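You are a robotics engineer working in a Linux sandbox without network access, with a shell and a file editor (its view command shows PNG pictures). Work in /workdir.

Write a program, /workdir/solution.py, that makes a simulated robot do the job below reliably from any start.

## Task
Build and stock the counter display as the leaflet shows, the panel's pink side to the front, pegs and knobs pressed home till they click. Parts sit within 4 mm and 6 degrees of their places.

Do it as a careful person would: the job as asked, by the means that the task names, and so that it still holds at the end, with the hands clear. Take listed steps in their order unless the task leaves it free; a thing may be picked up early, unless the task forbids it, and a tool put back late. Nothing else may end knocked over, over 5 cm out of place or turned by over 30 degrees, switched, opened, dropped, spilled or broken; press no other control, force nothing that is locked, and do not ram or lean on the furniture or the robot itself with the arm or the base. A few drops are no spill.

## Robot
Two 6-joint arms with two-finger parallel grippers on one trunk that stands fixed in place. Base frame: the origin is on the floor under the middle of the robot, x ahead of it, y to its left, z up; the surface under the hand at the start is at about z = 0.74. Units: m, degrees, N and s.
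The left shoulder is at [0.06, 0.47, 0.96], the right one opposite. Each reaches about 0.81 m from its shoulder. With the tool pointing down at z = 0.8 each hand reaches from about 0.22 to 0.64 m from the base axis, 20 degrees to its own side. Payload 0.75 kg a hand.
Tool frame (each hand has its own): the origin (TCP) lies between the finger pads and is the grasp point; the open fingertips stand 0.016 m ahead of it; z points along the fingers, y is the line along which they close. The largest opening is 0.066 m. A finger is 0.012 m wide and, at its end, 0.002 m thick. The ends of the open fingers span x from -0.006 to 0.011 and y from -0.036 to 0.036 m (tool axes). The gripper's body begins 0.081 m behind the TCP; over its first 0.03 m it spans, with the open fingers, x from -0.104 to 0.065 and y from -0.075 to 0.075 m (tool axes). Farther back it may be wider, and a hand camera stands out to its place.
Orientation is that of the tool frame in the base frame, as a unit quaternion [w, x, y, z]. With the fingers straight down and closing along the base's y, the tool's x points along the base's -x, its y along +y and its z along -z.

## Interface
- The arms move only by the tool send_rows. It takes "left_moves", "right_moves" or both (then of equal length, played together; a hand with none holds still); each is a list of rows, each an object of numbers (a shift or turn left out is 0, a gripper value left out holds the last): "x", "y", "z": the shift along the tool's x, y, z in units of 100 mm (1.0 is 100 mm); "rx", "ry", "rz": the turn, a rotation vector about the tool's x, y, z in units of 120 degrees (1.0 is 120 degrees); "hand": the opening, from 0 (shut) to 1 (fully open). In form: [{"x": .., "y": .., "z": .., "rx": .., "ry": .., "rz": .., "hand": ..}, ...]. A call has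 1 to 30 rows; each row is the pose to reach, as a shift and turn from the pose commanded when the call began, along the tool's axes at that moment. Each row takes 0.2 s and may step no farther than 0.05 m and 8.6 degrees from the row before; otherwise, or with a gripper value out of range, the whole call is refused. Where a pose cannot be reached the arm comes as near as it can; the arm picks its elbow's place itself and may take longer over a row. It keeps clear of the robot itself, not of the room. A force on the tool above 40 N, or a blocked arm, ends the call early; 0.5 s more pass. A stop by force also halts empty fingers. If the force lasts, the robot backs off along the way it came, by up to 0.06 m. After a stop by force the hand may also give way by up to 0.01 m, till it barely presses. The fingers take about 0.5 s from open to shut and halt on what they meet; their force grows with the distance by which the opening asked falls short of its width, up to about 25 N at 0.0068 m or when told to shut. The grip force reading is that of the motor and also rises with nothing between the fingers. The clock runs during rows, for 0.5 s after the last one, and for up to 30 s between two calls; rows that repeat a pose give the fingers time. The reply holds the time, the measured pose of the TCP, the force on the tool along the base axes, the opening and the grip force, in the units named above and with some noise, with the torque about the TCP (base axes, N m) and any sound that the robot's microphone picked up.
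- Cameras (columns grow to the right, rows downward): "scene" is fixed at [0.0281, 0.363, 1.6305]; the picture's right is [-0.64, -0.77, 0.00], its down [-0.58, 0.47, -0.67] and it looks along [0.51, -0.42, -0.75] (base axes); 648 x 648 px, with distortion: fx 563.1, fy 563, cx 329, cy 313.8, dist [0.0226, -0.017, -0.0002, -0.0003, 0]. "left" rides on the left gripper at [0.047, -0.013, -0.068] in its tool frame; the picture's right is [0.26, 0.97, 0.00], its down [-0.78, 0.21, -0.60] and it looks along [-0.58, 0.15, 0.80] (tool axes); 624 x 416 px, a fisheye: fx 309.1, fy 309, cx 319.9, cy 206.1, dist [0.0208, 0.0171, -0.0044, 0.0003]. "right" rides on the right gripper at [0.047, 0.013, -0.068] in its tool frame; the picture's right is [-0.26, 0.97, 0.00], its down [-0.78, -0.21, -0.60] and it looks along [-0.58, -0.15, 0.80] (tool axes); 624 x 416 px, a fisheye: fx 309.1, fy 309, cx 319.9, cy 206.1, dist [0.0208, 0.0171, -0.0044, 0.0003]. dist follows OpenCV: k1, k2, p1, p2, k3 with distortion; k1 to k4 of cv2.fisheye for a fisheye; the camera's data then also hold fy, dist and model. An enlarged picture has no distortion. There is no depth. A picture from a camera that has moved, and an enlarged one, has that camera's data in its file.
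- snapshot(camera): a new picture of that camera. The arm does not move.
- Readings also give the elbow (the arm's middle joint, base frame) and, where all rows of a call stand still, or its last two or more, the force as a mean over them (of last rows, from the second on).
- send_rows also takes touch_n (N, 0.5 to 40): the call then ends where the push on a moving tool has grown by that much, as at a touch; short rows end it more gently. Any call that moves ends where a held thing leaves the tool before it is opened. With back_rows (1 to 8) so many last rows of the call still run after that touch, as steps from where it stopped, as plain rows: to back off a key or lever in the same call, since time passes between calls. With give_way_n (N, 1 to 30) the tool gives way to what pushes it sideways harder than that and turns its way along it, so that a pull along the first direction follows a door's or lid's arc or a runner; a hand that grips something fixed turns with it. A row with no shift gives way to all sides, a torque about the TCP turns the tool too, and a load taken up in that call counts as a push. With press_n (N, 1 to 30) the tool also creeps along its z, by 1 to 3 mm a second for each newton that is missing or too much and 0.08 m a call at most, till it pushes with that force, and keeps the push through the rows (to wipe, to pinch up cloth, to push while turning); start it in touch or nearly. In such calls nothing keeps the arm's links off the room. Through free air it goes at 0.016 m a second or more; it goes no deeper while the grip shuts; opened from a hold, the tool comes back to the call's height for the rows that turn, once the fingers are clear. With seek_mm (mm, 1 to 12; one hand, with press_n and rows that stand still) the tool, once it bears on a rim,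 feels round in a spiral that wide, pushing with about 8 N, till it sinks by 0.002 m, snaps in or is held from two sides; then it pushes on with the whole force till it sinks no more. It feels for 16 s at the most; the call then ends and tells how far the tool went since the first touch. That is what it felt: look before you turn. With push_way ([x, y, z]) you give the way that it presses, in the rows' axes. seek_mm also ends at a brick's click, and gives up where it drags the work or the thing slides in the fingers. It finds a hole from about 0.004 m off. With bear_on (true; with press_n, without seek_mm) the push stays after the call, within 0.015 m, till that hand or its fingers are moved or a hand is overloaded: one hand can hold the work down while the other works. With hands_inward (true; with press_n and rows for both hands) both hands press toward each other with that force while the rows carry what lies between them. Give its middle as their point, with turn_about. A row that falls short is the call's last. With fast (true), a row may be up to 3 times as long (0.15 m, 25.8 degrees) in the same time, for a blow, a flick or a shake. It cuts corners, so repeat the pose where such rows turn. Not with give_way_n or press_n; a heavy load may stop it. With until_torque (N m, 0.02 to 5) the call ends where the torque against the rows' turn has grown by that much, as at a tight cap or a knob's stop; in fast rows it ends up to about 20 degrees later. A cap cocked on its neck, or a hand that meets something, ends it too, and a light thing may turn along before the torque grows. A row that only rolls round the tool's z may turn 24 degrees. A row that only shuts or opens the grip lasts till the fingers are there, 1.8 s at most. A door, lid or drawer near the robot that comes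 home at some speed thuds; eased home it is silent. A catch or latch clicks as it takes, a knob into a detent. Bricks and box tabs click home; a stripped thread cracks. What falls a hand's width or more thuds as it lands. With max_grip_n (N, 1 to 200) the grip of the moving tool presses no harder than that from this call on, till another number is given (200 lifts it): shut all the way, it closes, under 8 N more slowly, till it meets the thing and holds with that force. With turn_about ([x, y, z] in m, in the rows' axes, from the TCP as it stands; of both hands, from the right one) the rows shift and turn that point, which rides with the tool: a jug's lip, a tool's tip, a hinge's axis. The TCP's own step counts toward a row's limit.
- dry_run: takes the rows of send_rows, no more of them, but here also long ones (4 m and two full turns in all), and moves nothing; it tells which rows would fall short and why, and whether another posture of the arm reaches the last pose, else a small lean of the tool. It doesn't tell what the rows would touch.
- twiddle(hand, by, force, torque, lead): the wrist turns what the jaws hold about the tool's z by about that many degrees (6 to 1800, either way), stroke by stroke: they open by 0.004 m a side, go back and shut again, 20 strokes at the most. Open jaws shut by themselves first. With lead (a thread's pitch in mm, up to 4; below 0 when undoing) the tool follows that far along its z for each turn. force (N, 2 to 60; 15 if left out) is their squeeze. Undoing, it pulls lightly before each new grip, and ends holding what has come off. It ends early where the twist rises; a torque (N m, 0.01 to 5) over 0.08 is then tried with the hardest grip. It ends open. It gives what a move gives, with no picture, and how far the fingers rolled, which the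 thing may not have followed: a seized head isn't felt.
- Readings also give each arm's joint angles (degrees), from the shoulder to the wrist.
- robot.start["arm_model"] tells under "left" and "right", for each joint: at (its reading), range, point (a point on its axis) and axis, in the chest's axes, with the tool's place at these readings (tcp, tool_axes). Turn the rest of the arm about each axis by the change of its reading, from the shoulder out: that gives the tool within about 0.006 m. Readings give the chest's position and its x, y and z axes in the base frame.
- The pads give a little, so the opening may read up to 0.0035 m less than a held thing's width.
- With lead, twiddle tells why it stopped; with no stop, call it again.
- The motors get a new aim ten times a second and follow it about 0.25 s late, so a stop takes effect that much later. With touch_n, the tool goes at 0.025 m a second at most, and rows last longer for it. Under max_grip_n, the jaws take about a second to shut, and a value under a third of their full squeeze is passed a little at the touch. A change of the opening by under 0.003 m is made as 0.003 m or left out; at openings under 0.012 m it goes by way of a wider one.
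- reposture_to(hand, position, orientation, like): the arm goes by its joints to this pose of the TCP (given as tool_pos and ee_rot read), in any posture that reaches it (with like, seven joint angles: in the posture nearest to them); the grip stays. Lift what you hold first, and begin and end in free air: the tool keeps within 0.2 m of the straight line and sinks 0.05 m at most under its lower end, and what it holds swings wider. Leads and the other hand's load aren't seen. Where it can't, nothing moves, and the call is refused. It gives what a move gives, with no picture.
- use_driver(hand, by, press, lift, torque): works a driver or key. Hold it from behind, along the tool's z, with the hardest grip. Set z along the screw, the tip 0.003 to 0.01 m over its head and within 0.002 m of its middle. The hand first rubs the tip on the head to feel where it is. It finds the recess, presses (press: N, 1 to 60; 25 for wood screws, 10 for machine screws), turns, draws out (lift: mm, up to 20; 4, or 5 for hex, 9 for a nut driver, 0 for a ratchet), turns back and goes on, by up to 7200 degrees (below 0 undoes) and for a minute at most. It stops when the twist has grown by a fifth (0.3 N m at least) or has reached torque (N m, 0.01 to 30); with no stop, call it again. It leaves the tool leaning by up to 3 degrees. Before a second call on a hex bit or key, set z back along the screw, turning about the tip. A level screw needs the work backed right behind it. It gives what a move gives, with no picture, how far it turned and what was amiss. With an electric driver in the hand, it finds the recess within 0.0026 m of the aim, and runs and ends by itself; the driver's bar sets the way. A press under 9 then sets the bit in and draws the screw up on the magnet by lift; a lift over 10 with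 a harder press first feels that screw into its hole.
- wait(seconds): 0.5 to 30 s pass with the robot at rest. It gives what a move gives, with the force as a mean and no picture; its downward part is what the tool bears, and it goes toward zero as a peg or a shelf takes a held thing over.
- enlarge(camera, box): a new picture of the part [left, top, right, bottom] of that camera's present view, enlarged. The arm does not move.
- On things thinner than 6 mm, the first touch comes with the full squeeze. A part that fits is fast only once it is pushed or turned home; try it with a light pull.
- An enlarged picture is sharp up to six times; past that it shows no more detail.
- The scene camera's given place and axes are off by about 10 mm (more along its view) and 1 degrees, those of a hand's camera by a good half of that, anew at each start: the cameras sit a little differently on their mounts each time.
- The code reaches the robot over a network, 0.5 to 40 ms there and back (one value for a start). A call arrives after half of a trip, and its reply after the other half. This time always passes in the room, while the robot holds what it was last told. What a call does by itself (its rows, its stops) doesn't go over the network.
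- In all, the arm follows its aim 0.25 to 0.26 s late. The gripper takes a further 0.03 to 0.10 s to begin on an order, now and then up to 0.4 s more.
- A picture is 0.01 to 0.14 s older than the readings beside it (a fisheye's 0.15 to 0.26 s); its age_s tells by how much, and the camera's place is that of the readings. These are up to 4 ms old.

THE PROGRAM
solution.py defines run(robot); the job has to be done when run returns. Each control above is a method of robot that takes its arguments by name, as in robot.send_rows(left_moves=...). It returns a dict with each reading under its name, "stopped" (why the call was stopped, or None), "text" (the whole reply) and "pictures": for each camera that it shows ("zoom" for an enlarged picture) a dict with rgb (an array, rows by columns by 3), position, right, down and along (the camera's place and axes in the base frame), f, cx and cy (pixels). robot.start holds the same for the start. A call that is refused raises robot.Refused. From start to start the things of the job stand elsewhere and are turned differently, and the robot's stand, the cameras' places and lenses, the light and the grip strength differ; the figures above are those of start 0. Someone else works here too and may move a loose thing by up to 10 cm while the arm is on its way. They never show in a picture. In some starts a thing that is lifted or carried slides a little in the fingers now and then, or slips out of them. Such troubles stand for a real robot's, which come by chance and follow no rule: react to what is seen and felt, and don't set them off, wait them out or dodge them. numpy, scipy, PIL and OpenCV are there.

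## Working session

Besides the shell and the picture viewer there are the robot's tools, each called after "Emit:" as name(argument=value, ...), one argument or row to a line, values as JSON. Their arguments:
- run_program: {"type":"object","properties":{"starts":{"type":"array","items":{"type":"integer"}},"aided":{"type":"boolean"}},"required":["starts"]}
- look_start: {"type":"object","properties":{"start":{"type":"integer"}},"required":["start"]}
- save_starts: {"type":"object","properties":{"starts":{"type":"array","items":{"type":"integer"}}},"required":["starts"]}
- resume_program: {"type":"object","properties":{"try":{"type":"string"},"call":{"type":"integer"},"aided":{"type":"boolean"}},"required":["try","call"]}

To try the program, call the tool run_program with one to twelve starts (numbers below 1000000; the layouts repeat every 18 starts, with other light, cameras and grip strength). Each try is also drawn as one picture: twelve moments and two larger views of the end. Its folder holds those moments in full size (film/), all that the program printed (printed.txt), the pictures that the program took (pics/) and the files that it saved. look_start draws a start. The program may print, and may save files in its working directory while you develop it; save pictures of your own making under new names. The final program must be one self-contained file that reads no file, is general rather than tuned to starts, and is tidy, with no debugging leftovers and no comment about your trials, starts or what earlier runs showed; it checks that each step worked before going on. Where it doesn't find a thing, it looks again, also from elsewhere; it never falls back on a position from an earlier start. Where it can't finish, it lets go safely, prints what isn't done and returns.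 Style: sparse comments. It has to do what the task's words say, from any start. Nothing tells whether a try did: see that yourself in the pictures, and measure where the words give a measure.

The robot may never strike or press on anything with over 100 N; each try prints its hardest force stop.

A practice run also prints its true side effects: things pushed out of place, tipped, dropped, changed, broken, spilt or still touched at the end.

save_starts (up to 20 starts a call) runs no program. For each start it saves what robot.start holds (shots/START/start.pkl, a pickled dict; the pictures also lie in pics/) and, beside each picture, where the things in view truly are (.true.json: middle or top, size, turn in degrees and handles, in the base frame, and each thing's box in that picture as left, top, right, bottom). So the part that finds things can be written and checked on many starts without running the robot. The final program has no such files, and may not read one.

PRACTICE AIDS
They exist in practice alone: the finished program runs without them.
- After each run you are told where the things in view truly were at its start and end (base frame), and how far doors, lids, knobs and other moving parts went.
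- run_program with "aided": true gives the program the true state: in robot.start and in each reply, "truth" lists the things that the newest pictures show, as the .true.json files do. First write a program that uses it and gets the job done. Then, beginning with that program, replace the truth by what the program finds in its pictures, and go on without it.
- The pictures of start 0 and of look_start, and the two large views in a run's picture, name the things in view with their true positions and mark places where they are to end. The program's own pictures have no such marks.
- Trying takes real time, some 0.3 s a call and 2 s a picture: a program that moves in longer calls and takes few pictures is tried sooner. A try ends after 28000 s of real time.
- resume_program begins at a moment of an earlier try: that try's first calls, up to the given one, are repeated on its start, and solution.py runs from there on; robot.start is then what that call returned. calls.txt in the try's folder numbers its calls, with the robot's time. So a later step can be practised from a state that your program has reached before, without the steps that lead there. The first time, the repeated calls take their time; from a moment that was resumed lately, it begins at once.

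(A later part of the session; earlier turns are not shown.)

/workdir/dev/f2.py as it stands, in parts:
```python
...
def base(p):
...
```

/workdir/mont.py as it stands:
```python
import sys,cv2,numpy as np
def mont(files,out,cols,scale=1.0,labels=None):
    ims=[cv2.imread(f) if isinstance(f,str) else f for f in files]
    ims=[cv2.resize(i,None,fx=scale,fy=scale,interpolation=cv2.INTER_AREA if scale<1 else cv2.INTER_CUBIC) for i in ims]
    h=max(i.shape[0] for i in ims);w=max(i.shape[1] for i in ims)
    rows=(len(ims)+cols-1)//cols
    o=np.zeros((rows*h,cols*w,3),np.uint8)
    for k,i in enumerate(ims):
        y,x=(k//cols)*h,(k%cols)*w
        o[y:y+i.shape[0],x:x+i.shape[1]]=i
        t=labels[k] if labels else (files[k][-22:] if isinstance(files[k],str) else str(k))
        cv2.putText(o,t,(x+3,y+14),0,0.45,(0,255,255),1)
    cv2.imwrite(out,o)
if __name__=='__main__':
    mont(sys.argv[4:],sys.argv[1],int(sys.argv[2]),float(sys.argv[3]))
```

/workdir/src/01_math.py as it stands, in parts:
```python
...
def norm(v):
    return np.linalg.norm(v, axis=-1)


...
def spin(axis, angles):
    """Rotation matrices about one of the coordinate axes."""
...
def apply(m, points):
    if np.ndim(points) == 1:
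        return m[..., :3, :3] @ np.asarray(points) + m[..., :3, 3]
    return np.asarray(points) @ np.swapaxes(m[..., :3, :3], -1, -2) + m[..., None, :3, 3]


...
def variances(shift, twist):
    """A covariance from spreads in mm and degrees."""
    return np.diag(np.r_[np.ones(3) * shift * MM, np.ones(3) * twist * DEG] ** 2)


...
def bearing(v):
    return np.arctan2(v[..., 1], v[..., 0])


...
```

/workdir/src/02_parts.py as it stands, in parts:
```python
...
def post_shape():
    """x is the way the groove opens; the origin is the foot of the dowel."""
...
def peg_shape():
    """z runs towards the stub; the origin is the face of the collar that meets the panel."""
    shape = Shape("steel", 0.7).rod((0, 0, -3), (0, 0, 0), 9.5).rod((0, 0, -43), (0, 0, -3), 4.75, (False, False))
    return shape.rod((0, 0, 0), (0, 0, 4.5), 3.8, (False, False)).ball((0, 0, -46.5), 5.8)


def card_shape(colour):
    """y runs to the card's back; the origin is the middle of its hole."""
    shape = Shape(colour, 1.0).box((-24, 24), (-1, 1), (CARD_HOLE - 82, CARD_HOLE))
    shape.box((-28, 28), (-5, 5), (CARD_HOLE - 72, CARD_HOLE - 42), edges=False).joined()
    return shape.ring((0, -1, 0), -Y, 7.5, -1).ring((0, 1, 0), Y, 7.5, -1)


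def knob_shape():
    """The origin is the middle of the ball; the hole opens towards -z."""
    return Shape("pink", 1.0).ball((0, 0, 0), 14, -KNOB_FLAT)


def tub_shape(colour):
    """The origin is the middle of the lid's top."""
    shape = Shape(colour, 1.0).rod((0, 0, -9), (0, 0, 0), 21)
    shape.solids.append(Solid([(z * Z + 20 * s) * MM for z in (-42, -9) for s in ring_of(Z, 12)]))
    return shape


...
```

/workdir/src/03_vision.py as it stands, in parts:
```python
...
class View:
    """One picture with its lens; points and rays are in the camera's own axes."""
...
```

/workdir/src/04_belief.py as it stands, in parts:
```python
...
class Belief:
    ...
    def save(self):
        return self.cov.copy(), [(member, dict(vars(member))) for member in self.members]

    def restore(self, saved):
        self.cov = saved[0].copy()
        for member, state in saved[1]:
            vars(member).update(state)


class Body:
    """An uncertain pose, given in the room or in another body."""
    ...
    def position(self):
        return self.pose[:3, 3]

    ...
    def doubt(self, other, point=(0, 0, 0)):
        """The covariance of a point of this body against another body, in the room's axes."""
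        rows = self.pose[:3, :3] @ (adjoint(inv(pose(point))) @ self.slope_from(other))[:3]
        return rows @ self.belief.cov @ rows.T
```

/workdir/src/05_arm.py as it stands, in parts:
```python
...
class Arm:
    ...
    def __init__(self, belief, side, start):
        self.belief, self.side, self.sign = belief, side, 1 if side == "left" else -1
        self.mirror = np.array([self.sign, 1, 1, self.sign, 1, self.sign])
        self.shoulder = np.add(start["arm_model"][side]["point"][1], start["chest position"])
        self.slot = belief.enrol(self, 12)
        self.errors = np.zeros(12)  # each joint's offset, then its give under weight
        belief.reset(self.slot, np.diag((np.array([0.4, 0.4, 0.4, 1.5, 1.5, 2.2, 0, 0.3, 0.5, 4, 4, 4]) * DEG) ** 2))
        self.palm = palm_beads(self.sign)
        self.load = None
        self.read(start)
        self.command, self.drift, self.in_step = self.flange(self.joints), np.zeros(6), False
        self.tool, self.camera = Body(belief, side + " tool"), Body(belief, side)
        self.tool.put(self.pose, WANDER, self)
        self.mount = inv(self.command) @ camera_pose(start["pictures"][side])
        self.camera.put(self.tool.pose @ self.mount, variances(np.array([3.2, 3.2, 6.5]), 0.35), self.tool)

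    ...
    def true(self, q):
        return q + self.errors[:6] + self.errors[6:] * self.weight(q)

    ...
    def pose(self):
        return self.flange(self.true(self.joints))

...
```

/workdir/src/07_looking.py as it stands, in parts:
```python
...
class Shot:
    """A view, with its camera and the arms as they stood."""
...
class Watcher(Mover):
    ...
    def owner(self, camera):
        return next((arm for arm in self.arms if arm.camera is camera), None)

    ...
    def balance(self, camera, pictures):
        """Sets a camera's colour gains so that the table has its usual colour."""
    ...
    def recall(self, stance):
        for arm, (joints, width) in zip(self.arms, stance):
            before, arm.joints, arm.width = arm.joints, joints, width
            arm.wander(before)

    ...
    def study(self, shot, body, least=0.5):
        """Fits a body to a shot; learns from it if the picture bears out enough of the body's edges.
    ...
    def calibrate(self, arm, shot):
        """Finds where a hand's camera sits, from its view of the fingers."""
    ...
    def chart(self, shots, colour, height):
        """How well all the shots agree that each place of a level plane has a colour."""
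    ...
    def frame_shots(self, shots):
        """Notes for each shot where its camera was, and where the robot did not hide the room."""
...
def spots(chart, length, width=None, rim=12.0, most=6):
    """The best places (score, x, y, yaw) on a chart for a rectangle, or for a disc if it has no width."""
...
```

View /workdir/v/a.png

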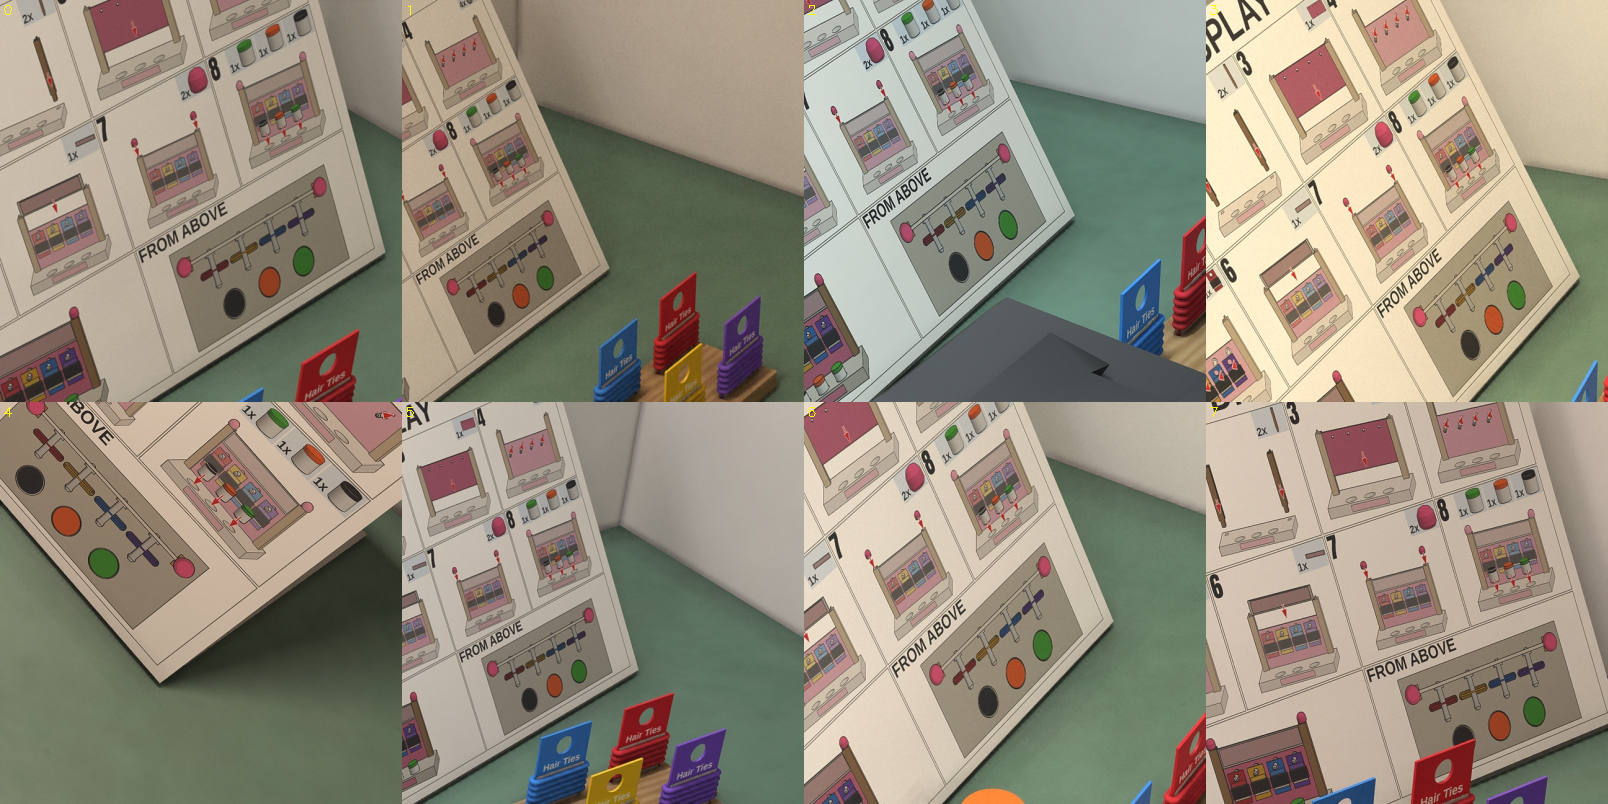

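View /workdir/v/b.png

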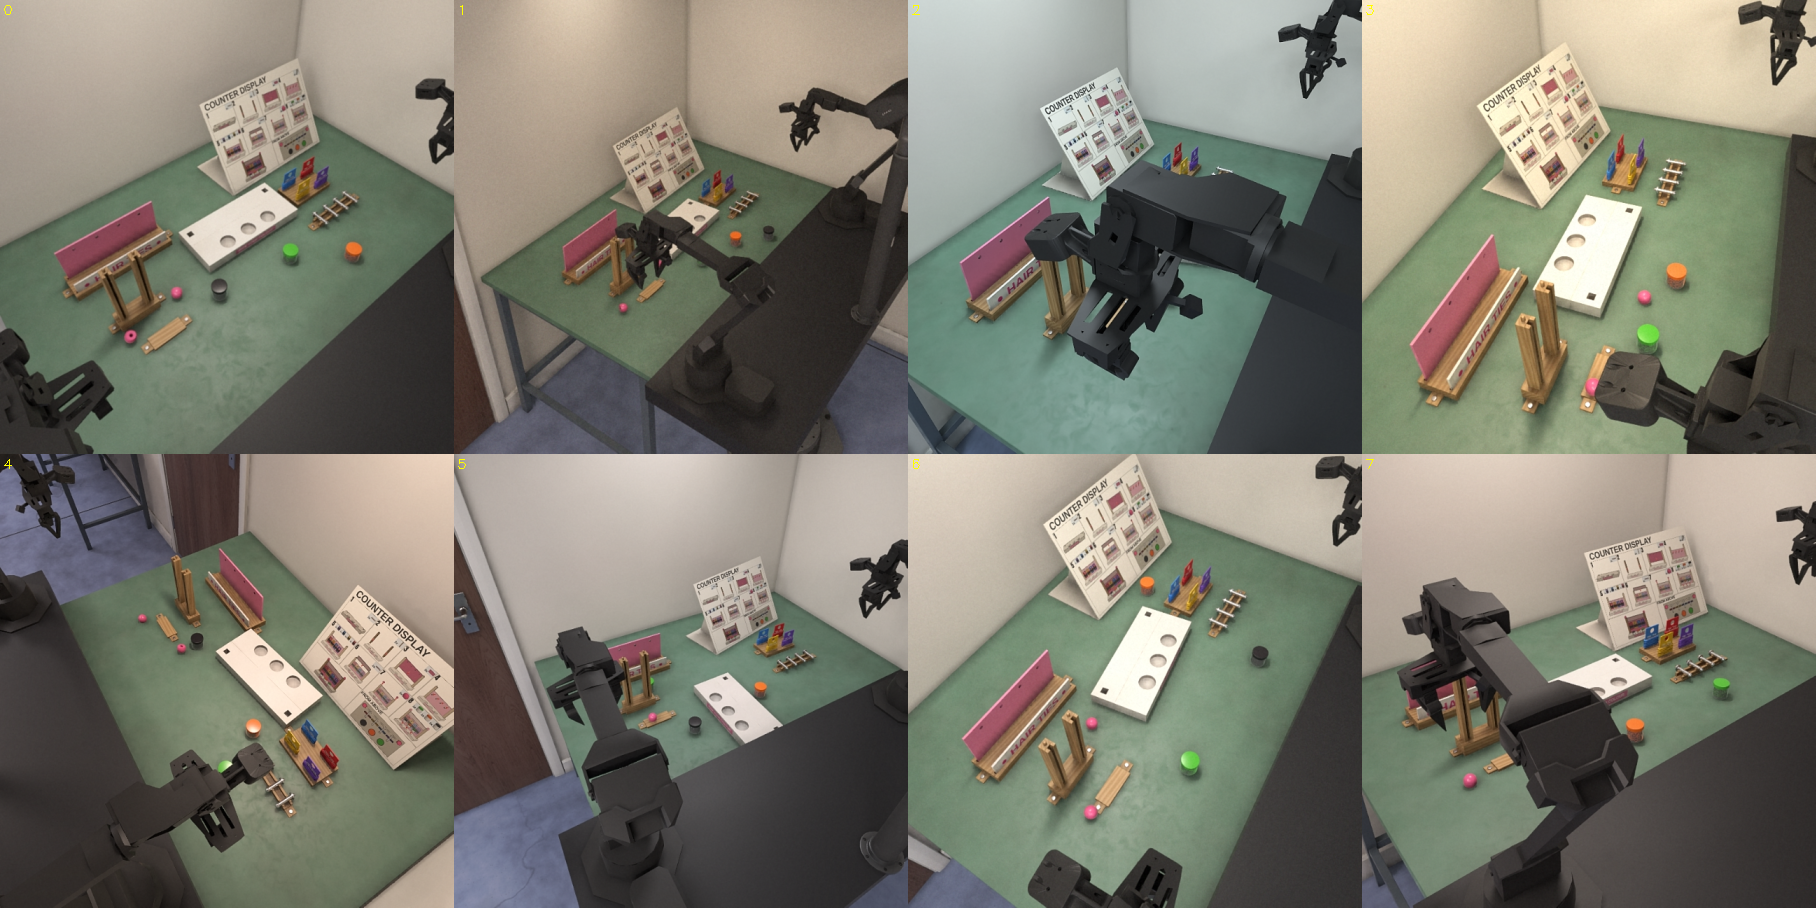

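```bash
cd /workdir; ls shots/4 shots/4/pics; python3 -c "
import json;d=json.load(open('/workdir/shots/4/pics/000_scene.true.json'));print(d['things'][0]);print([t['name'] for t in d['things']])"
cat > dev/off.py <<'EOF'
from lib import *
class R: pass
def truth(k):
    out={}
    for f in glob.glob(f'/workdir/shots/{k}/pics/*.true.json'):
        for t in json.load(open(f))['things']:
            c=t.get('middle',t.get('centre'));out[(t['name'],tuple(np.round(c,2)))]=t
    return list(out.values())
def load(k,cls=None):
    r=R();r.start,out=pickle.load(open(f'/workdir/data/sv_{k}.pkl','rb'));w=(cls or Watcher)(r)
    cams={'scene':w.scene,'left':w.left.camera,'right':w.right.camera}
    for n,c in cams.items(): w.balance(c,[p for m,p,_ in out if m==n])
    shots=[]
    for n,p,st in out[2:]:
        s=Shot(View(p,w.gains[n]),cams[n],w.arms);s.stance=st;shots.append(s)
    return w,shots
def show(ch,sc=1): return cv2.resize(cv2.cvtColor((255*np.clip(ch,0,1))[::-1,::-1].astype(np.uint8),cv2.COLOR_GRAY2BGR),None,fx=sc,fy=sc)
EOF
cat > dev/d1.py <<'EOF'
from off import *
ims=[]
for k in (0,1,4,6,9,11,14,16):
    t0=time.time();w,shots=load(k);ok=[]
    for s in shots:
        w.recall(s.stance);ok.append(int(w.calibrate(w.owner(s.camera),s)))
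    w.frame_shots(shots);ch=w.chart(shots,'white',.774);ims.append(show(ch,1.5))
    print(k,ok,np.array(spots(ch,330,150,20,2)),[ (t['middle'] if 'middle' in t else t) for t in truth(k) if 'base' in t['name']],time.time()-t0)
mont(ims,'/workdir/v/a.png',4,1)
EOF
cd dev; python3 d1.py
```

```text
shots/4:
pics
start.pkl

shots/4/pics:
000_left.json
000_left.png
000_left.true.json
000_right.json
000_right.png
000_right.true.json
000_scene.json
000_scene.png
000_scene.true.json
{'name': 'display base', 'centre': [0.416, -0.096, 0.757], 'size': [0.33, 0.15, 0.034], 'yaw': 19.0, 'tilt': 0, 'foot_top_z': [0.74, 0.774], 'box': [309, 301, 502, 388]}
['display base', 'grooved post', 'grooved post', 'pink peg panel', 'header sign', 'red hair tie card', 'yellow hair tie card', 'blue hair tie card', 'purple hair tie card', 'black elastics tub', 'orange elastics tub', 'green elastics tub', 'pink post knob', 'pink post knob', 'display peg', 'display peg']
0 [1, 1, 1, 1, 1, 1, 1, 1, 1, 1] [[ 0.5402  0.588  -0.108   1.4756]
 [ 0.3985  0.592  -0.02    1.5232]] [{'name': 'display base', 'centre': [0.605, -0.134, 0.757], 'size': [0.33, 0.15, 0.034], 'yaw': -91.0, 'tilt': 0, 'foot_top_z': [0.74, 0.774], 'box': [51, 127, 255, 290]}] 0.7980730533599854
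1 [1, 1, 1, 1, 1, 1, 1, 1, 1, 1] [[ 0.8235  0.584  -0.124   1.666 ]
 [ 0.5267  0.596  -0.212   1.7136]] [{'name': 'display base', 'centre': [0.576, -0.11, 0.757], 'size': [0.33, 0.15, 0.034], 'yaw': -88.0, 'tilt': 0, 'foot_top_z': [0.74, 0.774], 'box': [34, 112, 259, 251]}] 0.752478837966919
4 [1, 1, 1, 1, 1, 1, 1, 1, 1, 1] [[ 0.783   0.412  -0.084   0.3332]
 [ 0.4738  0.328  -0.112   0.2856]] [{'name': 'display base', 'centre': [0.416, -0.096, 0.757], 'size': [0.33, 0.15, 0.034], 'yaw': 19.0, 'tilt': 0, 'foot_top_z': [0.74, 0.774], 'box': [67, -11, 257, 237]}] 0.717731237411499
6 [1, 1, 1, 1, 1, 1, 1, 1, 1, 1] [[ 0.6792  0.584  -0.068   1.6184]
 [ 0.4409  0.58    0.02    1.5708]] [{'name': 'display base', 'centre': [0.577, -0.071, 0.757], 'size': [0.33, 0.15, 0.034], 'yaw': 90.0, 'tilt': 0, 'foot_top_z': [0.74, 0.774], 'box': [98, 194, 290, 287]}] 0.7077305316925049
9 [1, 1, 1, 1, 1, 1, 1, 1, 1, 1] [[ 0.5873  0.636  -0.124   1.6184]
 [ 0.4273  0.64   -0.212   1.5708]] [{'name': 'display base', 'centre': [0.64, -0.129, 0.757], 'size': [0.33, 0.15, 0.034], 'yaw': 98.0, 'tilt': 0, 'foot_top_z': [0.74, 0.774], 'box': [147, 215, 255, 297]}] 0.712510347366333
11 [1, 1, 1, 1, 1, 1, 1, 1, 1, 1] [[ 0.7299  0.368  -0.008   3.094 ]
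 [ 0.4882  0.28    0.      2.9988]] [{'name': 'display base', 'centre': [0.354, -0.033, 0.757], 'size': [0.33, 0.15, 0.034], 'yaw': -180.0, 'tilt': 0, 'foot_top_z': [0.74, 0.774]}] 0.7482900619506836
14 [1, 1, 1, 1, 1, 1, 1, 1, 1, 1] [[ 0.6551  0.576  -0.092   1.7136]
 [ 0.4784  0.56   -0.004   1.7136]] [{'name': 'display base', 'centre': [0.579, -0.111, 0.757], 'size': [0.33, 0.15, 0.034], 'yaw': -82.0, 'tilt': 0, 'foot_top_z': [0.74, 0.774], 'box': [55, 123, 276, 271]}] 0.7321906089782715
16 [1, 1, 1, 1, 1, 1, 1, 1, 1, 1] [[ 0.7757  0.552  -0.008   1.5232]
 [ 0.4759  0.556   0.08    1.5232]] [{'name': 'display base', 'centre': [0.557, -0.015, 0.757], 'size': [0.33, 0.15, 0.034], 'yaw': -89.0, 'tilt': 0, 'foot_top_z': [0.74, 0.774], 'box': [89, 102, 324, 266]}] 0.7362537384033203
```

View /workdir/v/a.png

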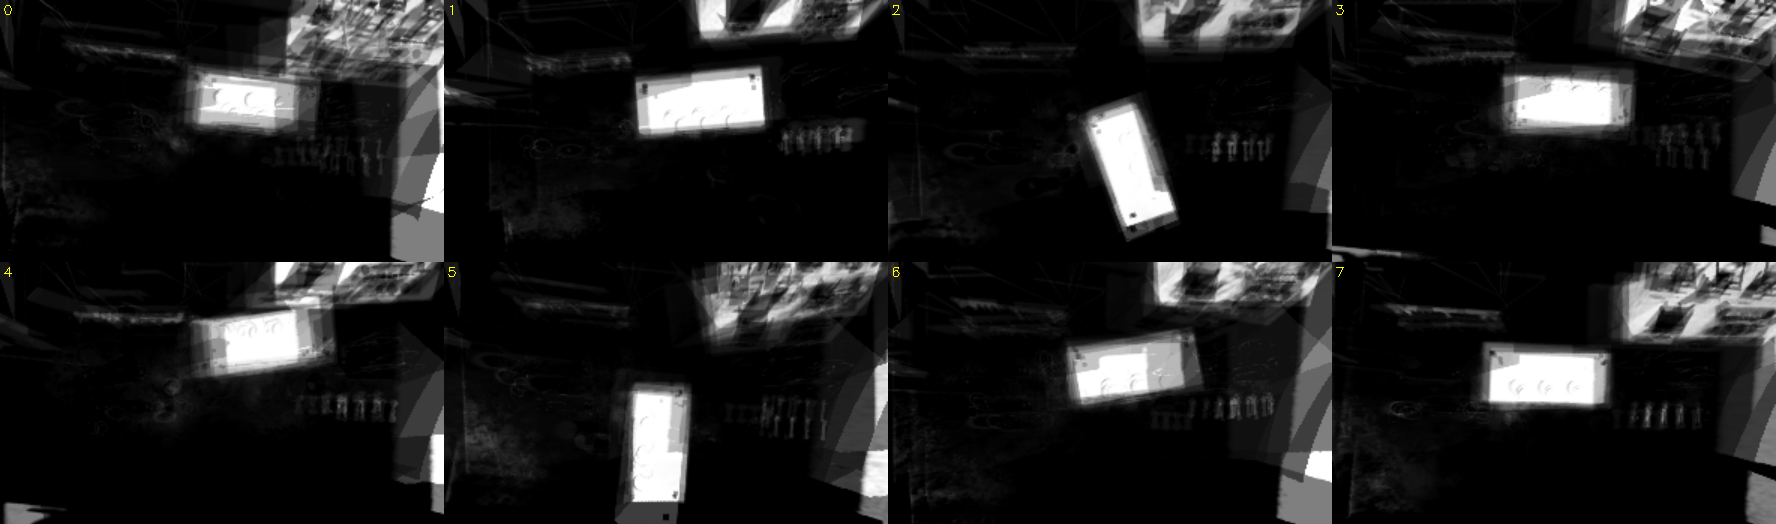

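```bash
cd /workdir; cat > src/08_finding.py <<'EOF'

# ---------------------------------------------------------------- finding the parts

SURVEY = np.array([[10, 23, 61, -2, 102, -70], [52, 20, 54, -26, 103, -56], [35, 26, 55, 25, 103, 20],
                   [37, 35, 34, 24, 100, 64], [42, 25, 55, 4, 76, 121]]) * DEG
CARD_ORDER = ("red", "yellow", "blue", "purple")  # left to right, as on the leaflet
TUB_ORDER = ("black", "orange", "green")


def standing(x, y, z, yaw):
    return pose((x, y, z), spin(2, yaw))


def level(shift, yaw, lean=0.1, height=0.2):
    """The covariance of a thing that stands on a known surface."""
    return variances(np.array([shift, shift, height]), np.array([lean, lean, yaw]))


class Finder(Watcher):
    """Finds the parts on the table."""

    def __init__(self, robot):
        super().__init__(robot)

        def part(name, shape):
            self.things.append(Body(self.belief, name, shape))
            return self.things[-1]

        self.base, self.panel, self.header = (part(name, shape()) for name, shape in (
            ("base", base_shape), ("panel", panel_shape), ("header", header_shape)))
        self.posts = [part("post", post_shape()) for _ in range(2)]
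        self.pegs = [part("peg", peg_shape()) for _ in range(4)]
        self.cards = [part(colour + " card", card_shape(colour)) for colour in CARD_ORDER]
        self.knobs = [part("knob", knob_shape()) for _ in range(2)]
        self.tubs = [part(colour + " tub", tub_shape(colour)) for colour in TUB_ORDER]

    def review(self, body, shots, least=0.5):
        """Fits a body to earlier shots. Returns how many edge points bear it out, and what share they are."""
        now, good, total = Shot(None, None, self.arms).stance, 0.0, 1e-6
        for shot in shots:
            self.recall(shot.stance)
            found = self.study(shot, body, least)
            if found:
                good, total = good + found[1] * (found[0] >= least), total + found[1] / max(found[0], 0.05)
        self.recall(now)
        return good, good / total

    def identify(self, body, guesses, cov, shots, least=0.5):
        """Keeps the guess at a body's pose that the shots bear out best, if any is good enough."""
        before = self.belief.save()
        best = (0.0, 0.0, before)
        for guess in guesses:
            body.put(guess, cov)
            ahead = sorted(shots, key=lambda shot: -apply(inv(shot.place), guess[:3, 3])[2] /
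                           norm(shot.place[:3, 3] - guess[:3, 3]) ** 1.5)
            good, share = self.review(body, ahead, least)
            if good * share > best[0] and share > 0.7 * least:
                best = (good * share, share, self.belief.save())
            self.belief.restore(before)
        self.belief.restore(best[2])
        return best[1]
EOF
cat > dev/d2.py <<'EOF'
from off import *
ims=[]
for k in (0,1,4,6,9,11,14,16):
    t0=time.time();w,shots=load(k,Finder)
    for s in shots:
        w.recall(s.stance);w.calibrate(w.owner(s.camera),s)
    w.frame_shots(shots);ch=w.chart(shots,'white',.774)
    sc,x,y,yaw=spots(ch,330,150,20,1)[0]
    rr=[]
    for flip in (0,np.pi):
        sv=w.belief.save();rr.append(w.identify(w.base,[standing(x,y,.774,yaw+flip)],level(20,5),shots));w.belief.restore(sv)
    r=w.identify(w.base,[standing(x,y,.774,yaw+f) for f in(0,np.pi)],level(20,5),shots)
    T=[t for t in truth(k) if 'base' in t['name']][0]
    print(k,np.round(rr,2),(w.base.position[:2]-T['centre'][:2])*1e3,round(bearing(w.base.pose[:3,0])/DEG-T['yaw'],1),np.sqrt(np.diag(w.base.doubt(None)))*1e3,round(time.time()-t0,1))
    print('   ',w.left.errors/DEG,'\n   ',w.right.errors/DEG)
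    w.frame_shots(shots)
    ims+=[show(w.chart(shots,'white',.774),1.5),show(w.chart(shots,'wood',.75),1.5),show(w.chart(shots,'pink',.754),1.5),show(w.chart(shots,'steel',.762),1.5)]
mont(ims[:16],'/workdir/v/a.png',4,1);mont(ims[16:],'/workdir/v/b.png',4,1)
EOF
cd dev; python3 d2.py
```

```text
0 [0.57 0.88] [  4.2079 -12.569 ] -0.9 [1.0174 1.2927 0.1981] 2.8
    [-0.2082 -0.106  -0.2505  3.9657 -3.1377  1.0964  0.      0.0055 -0.2292 -0.296  -0.9527  0.1881] 
    [ 0.0374 -0.042   0.1741  3.5683 -0.2058  4.5023  0.      0.0204  0.0552  1.1348  0.5873  0.523 ]
1 [0.63 0.93] [-1.4951  3.6373] 0.1 [0.9739 1.2101 0.1978] 2.8
    [ 0.3883  0.0012  0.0384 -2.1094  0.8341 -2.3898  0.      0.0481  0.0113  1.6332  0.1923  0.0298] 
    [ 0.8098 -0.1229 -0.0085 -3.0329  0.1221 -1.5589  0.      0.0268 -0.0694  0.931  -1.1865  0.3309]
4 [0.91 0.57] [-3.0264 -2.2691] 0.3 [1.094  1.1493 0.1981] 2.8
    [-0.6669 -0.0741 -0.0757  2.1682  1.6704  0.2634  0.     -0.0683  0.0034 -0.2681 -0.3158 -0.0993] 
    [-1.2146  0.0353  0.3248  3.4985 -0.6542 -1.5156  0.      0.0111  0.2404 -0.1871  1.7685  0.5913]
6 [0.88 0.63] [-2.2606 -0.482 ] 0.5 [1.0201 1.2484 0.1985] 2.7
    [-0.7612 -0.1194  0.1578  2.0664  0.4386 -2.5443  0.     -0.2012  0.1709  1.6588 -0.2846  0.6196] 
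    [ 0.2981 -0.2436  0.0268 -0.4383  0.8878  5.0189  0.      0.0405  0.0187  1.9885 -0.5338  0.3793]
9 [0.87 0.6 ] [-0.5602  1.6219] -0.4 [1.0565 1.3206 0.1985] 2.5
    [-0.9649 -0.2526  0.164   2.207   0.5124 -1.2594  0.     -0.1199  0.142   2.2103  2.8734  0.61  ] 
    [ 1.632  -0.1637  0.1372 -4.8582 -0.019   3.543   0.     -0.0773  0.0769  2.9957  1.152   1.0052]
11 [0.89 0.48] [-4.1738 -2.6814] 0.5 [1.1469 1.1405 0.1983] 3.1
    [-0.9612  0.0181 -0.3231  3.7783  1.2375  1.589   0.      0.0384 -0.1966  0.7432  2.2906  0.0994] 
    [-1.3034  0.1429  0.1615  3.6986  0.3307  5.4974  0.     -0.0151  0.2319  2.111   2.9766 -0.4303]
14 [0.58 0.9 ] [ 1.8888 -8.0505] -0.3 [1.0158 1.2612 0.198 ] 2.7
    [-1.3158 -0.0398 -0.0691  5.4007 -1.7756  1.4888  0.     -0.0942 -0.0424  0.3609  2.8262  0.6255] 
    [ 0.1111 -0.155   0.2324  1.3104 -0.05   -2.7214  0.      0.0873  0.179   2.3673  2.5143  0.5523]
16 [0.57 0.83] [ 1.1852 -1.6127] 0.1 [1.041  1.2574 0.1981] 2.8
    [-0.8628  0.0389  0.0044  2.4744 -0.4649  2.1385  0.     -0.1233  0.0132  1.1954  0.3295  0.8795] 
    [-0.6108 -0.1049  0.0796  1.5574 -1.4107  1.9403  0.     -0.0542  0.0808  1.6951 -0.4056  0.3657]
```

View /workdir/v/a.png

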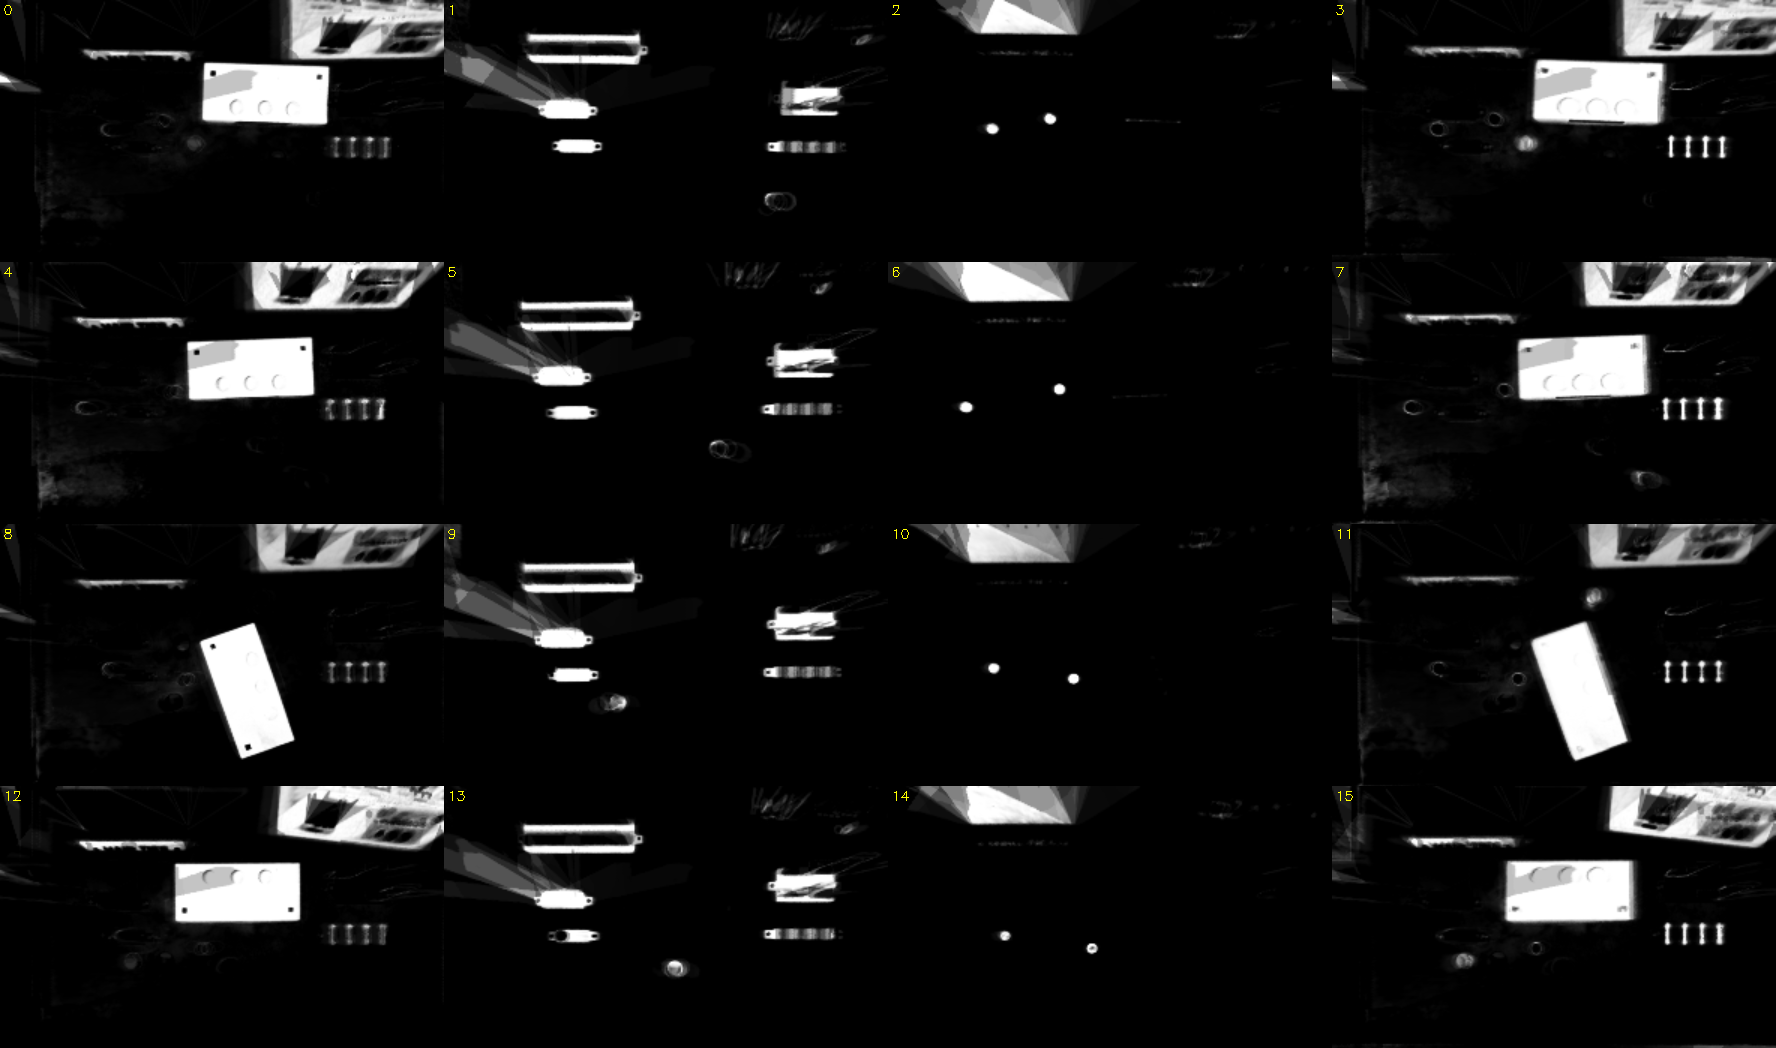

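```bash
cd /workdir; sed -i 's/np.array(\[0.4, 0.4, 0.4, 1.5, 1.5, 2.2, 0, 0.3, 0.5, 4, 4, 4\])/np.array([1.1, 0.5, 0.5, 3, 1.5, 3, 0, 0.3, 0.5, 4, 4, 4])/' src/05_arm.py
cat > dev/d3.py <<'EOF'
from off import *
ims=[]
for k in (0,4,11,14):
    t0=time.time();w,shots=load(k,Finder)
    for s in shots:
        w.recall(s.stance);w.calibrate(w.owner(s.camera),s)
    w.frame_shots(shots);ch=w.chart(shots,'white',.774)
    sc,x,y,yaw=spots(ch,330,150,20,1)[0]
    r=w.identify(w.base,[standing(x,y,.774,yaw+f) for f in(0,np.pi)],level(20,5),shots)
    T=[t for t in truth(k) if 'base' in t['name']][0]
    print(k,r,(w.base.position[:2]-T['centre'][:2])*1e3,round(bearing(w.base.pose[:3,0])/DEG-T['yaw'],1),np.sqrt(np.diag(w.base.doubt(None)))*1e3,round(time.time()-t0,1))
    w.frame_shots(shots);C=lambda c,*h:np.prod([w.chart(shots,c,z) for z in h],0)**(1/len(h))
    a=np.dstack([C('wood',.86,.93),C('pink',.80,.868),C('white',.745)*.4])
    b=np.dstack([C('blue',.775,.815)+C('purple',.775,.815),C('yellow',.775,.815),C('red',.775,.815)+C('purple',.775,.815)+C('yellow',.775,.815)])
    c=np.dstack([C('black',.782),C('green',.782),C('orange',.782)])
    for im in(a,b,c): ims.append(cv2.resize((255*np.clip(im,0,1))[::-1,::-1].astype(np.uint8),None,fx=2,fy=2))
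mont(ims,'/workdir/v/a.png',3,1)
EOF
cd dev; python3 d3.py
```

```text
0 0.89112 [  4.2662 -12.59  ] -0.9 [1.0644 1.3704 0.1982] 2.1
4 0.9086261 [-3.707  -1.3665] 0.4 [1.1533 1.2103 0.1982] 2.0
11 0.8903185 [-4.2487 -1.9107] 0.5 [1.2298 1.1919 0.1984] 2.2
14 0.8985914 [ 2.1216 -7.6549] -0.2 [1.0562 1.3382 0.1981] 2.0/workdir/dev/d3.py:12: RuntimeWarning: invalid value encountered in sqrt
  w.frame_shots(shots);C=lambda c,*h:np.prod([w.chart(shots,c,z) for z in h],0)**(1/len(h))
/workdir/dev/d3.py:16: RuntimeWarning: invalid value encountered in cast
  for im in(a,b,c): ims.append(cv2.resize((255*np.clip(im,0,1))[::-1,::-1].astype(np.uint8),None,fx=2,fy=2))
```

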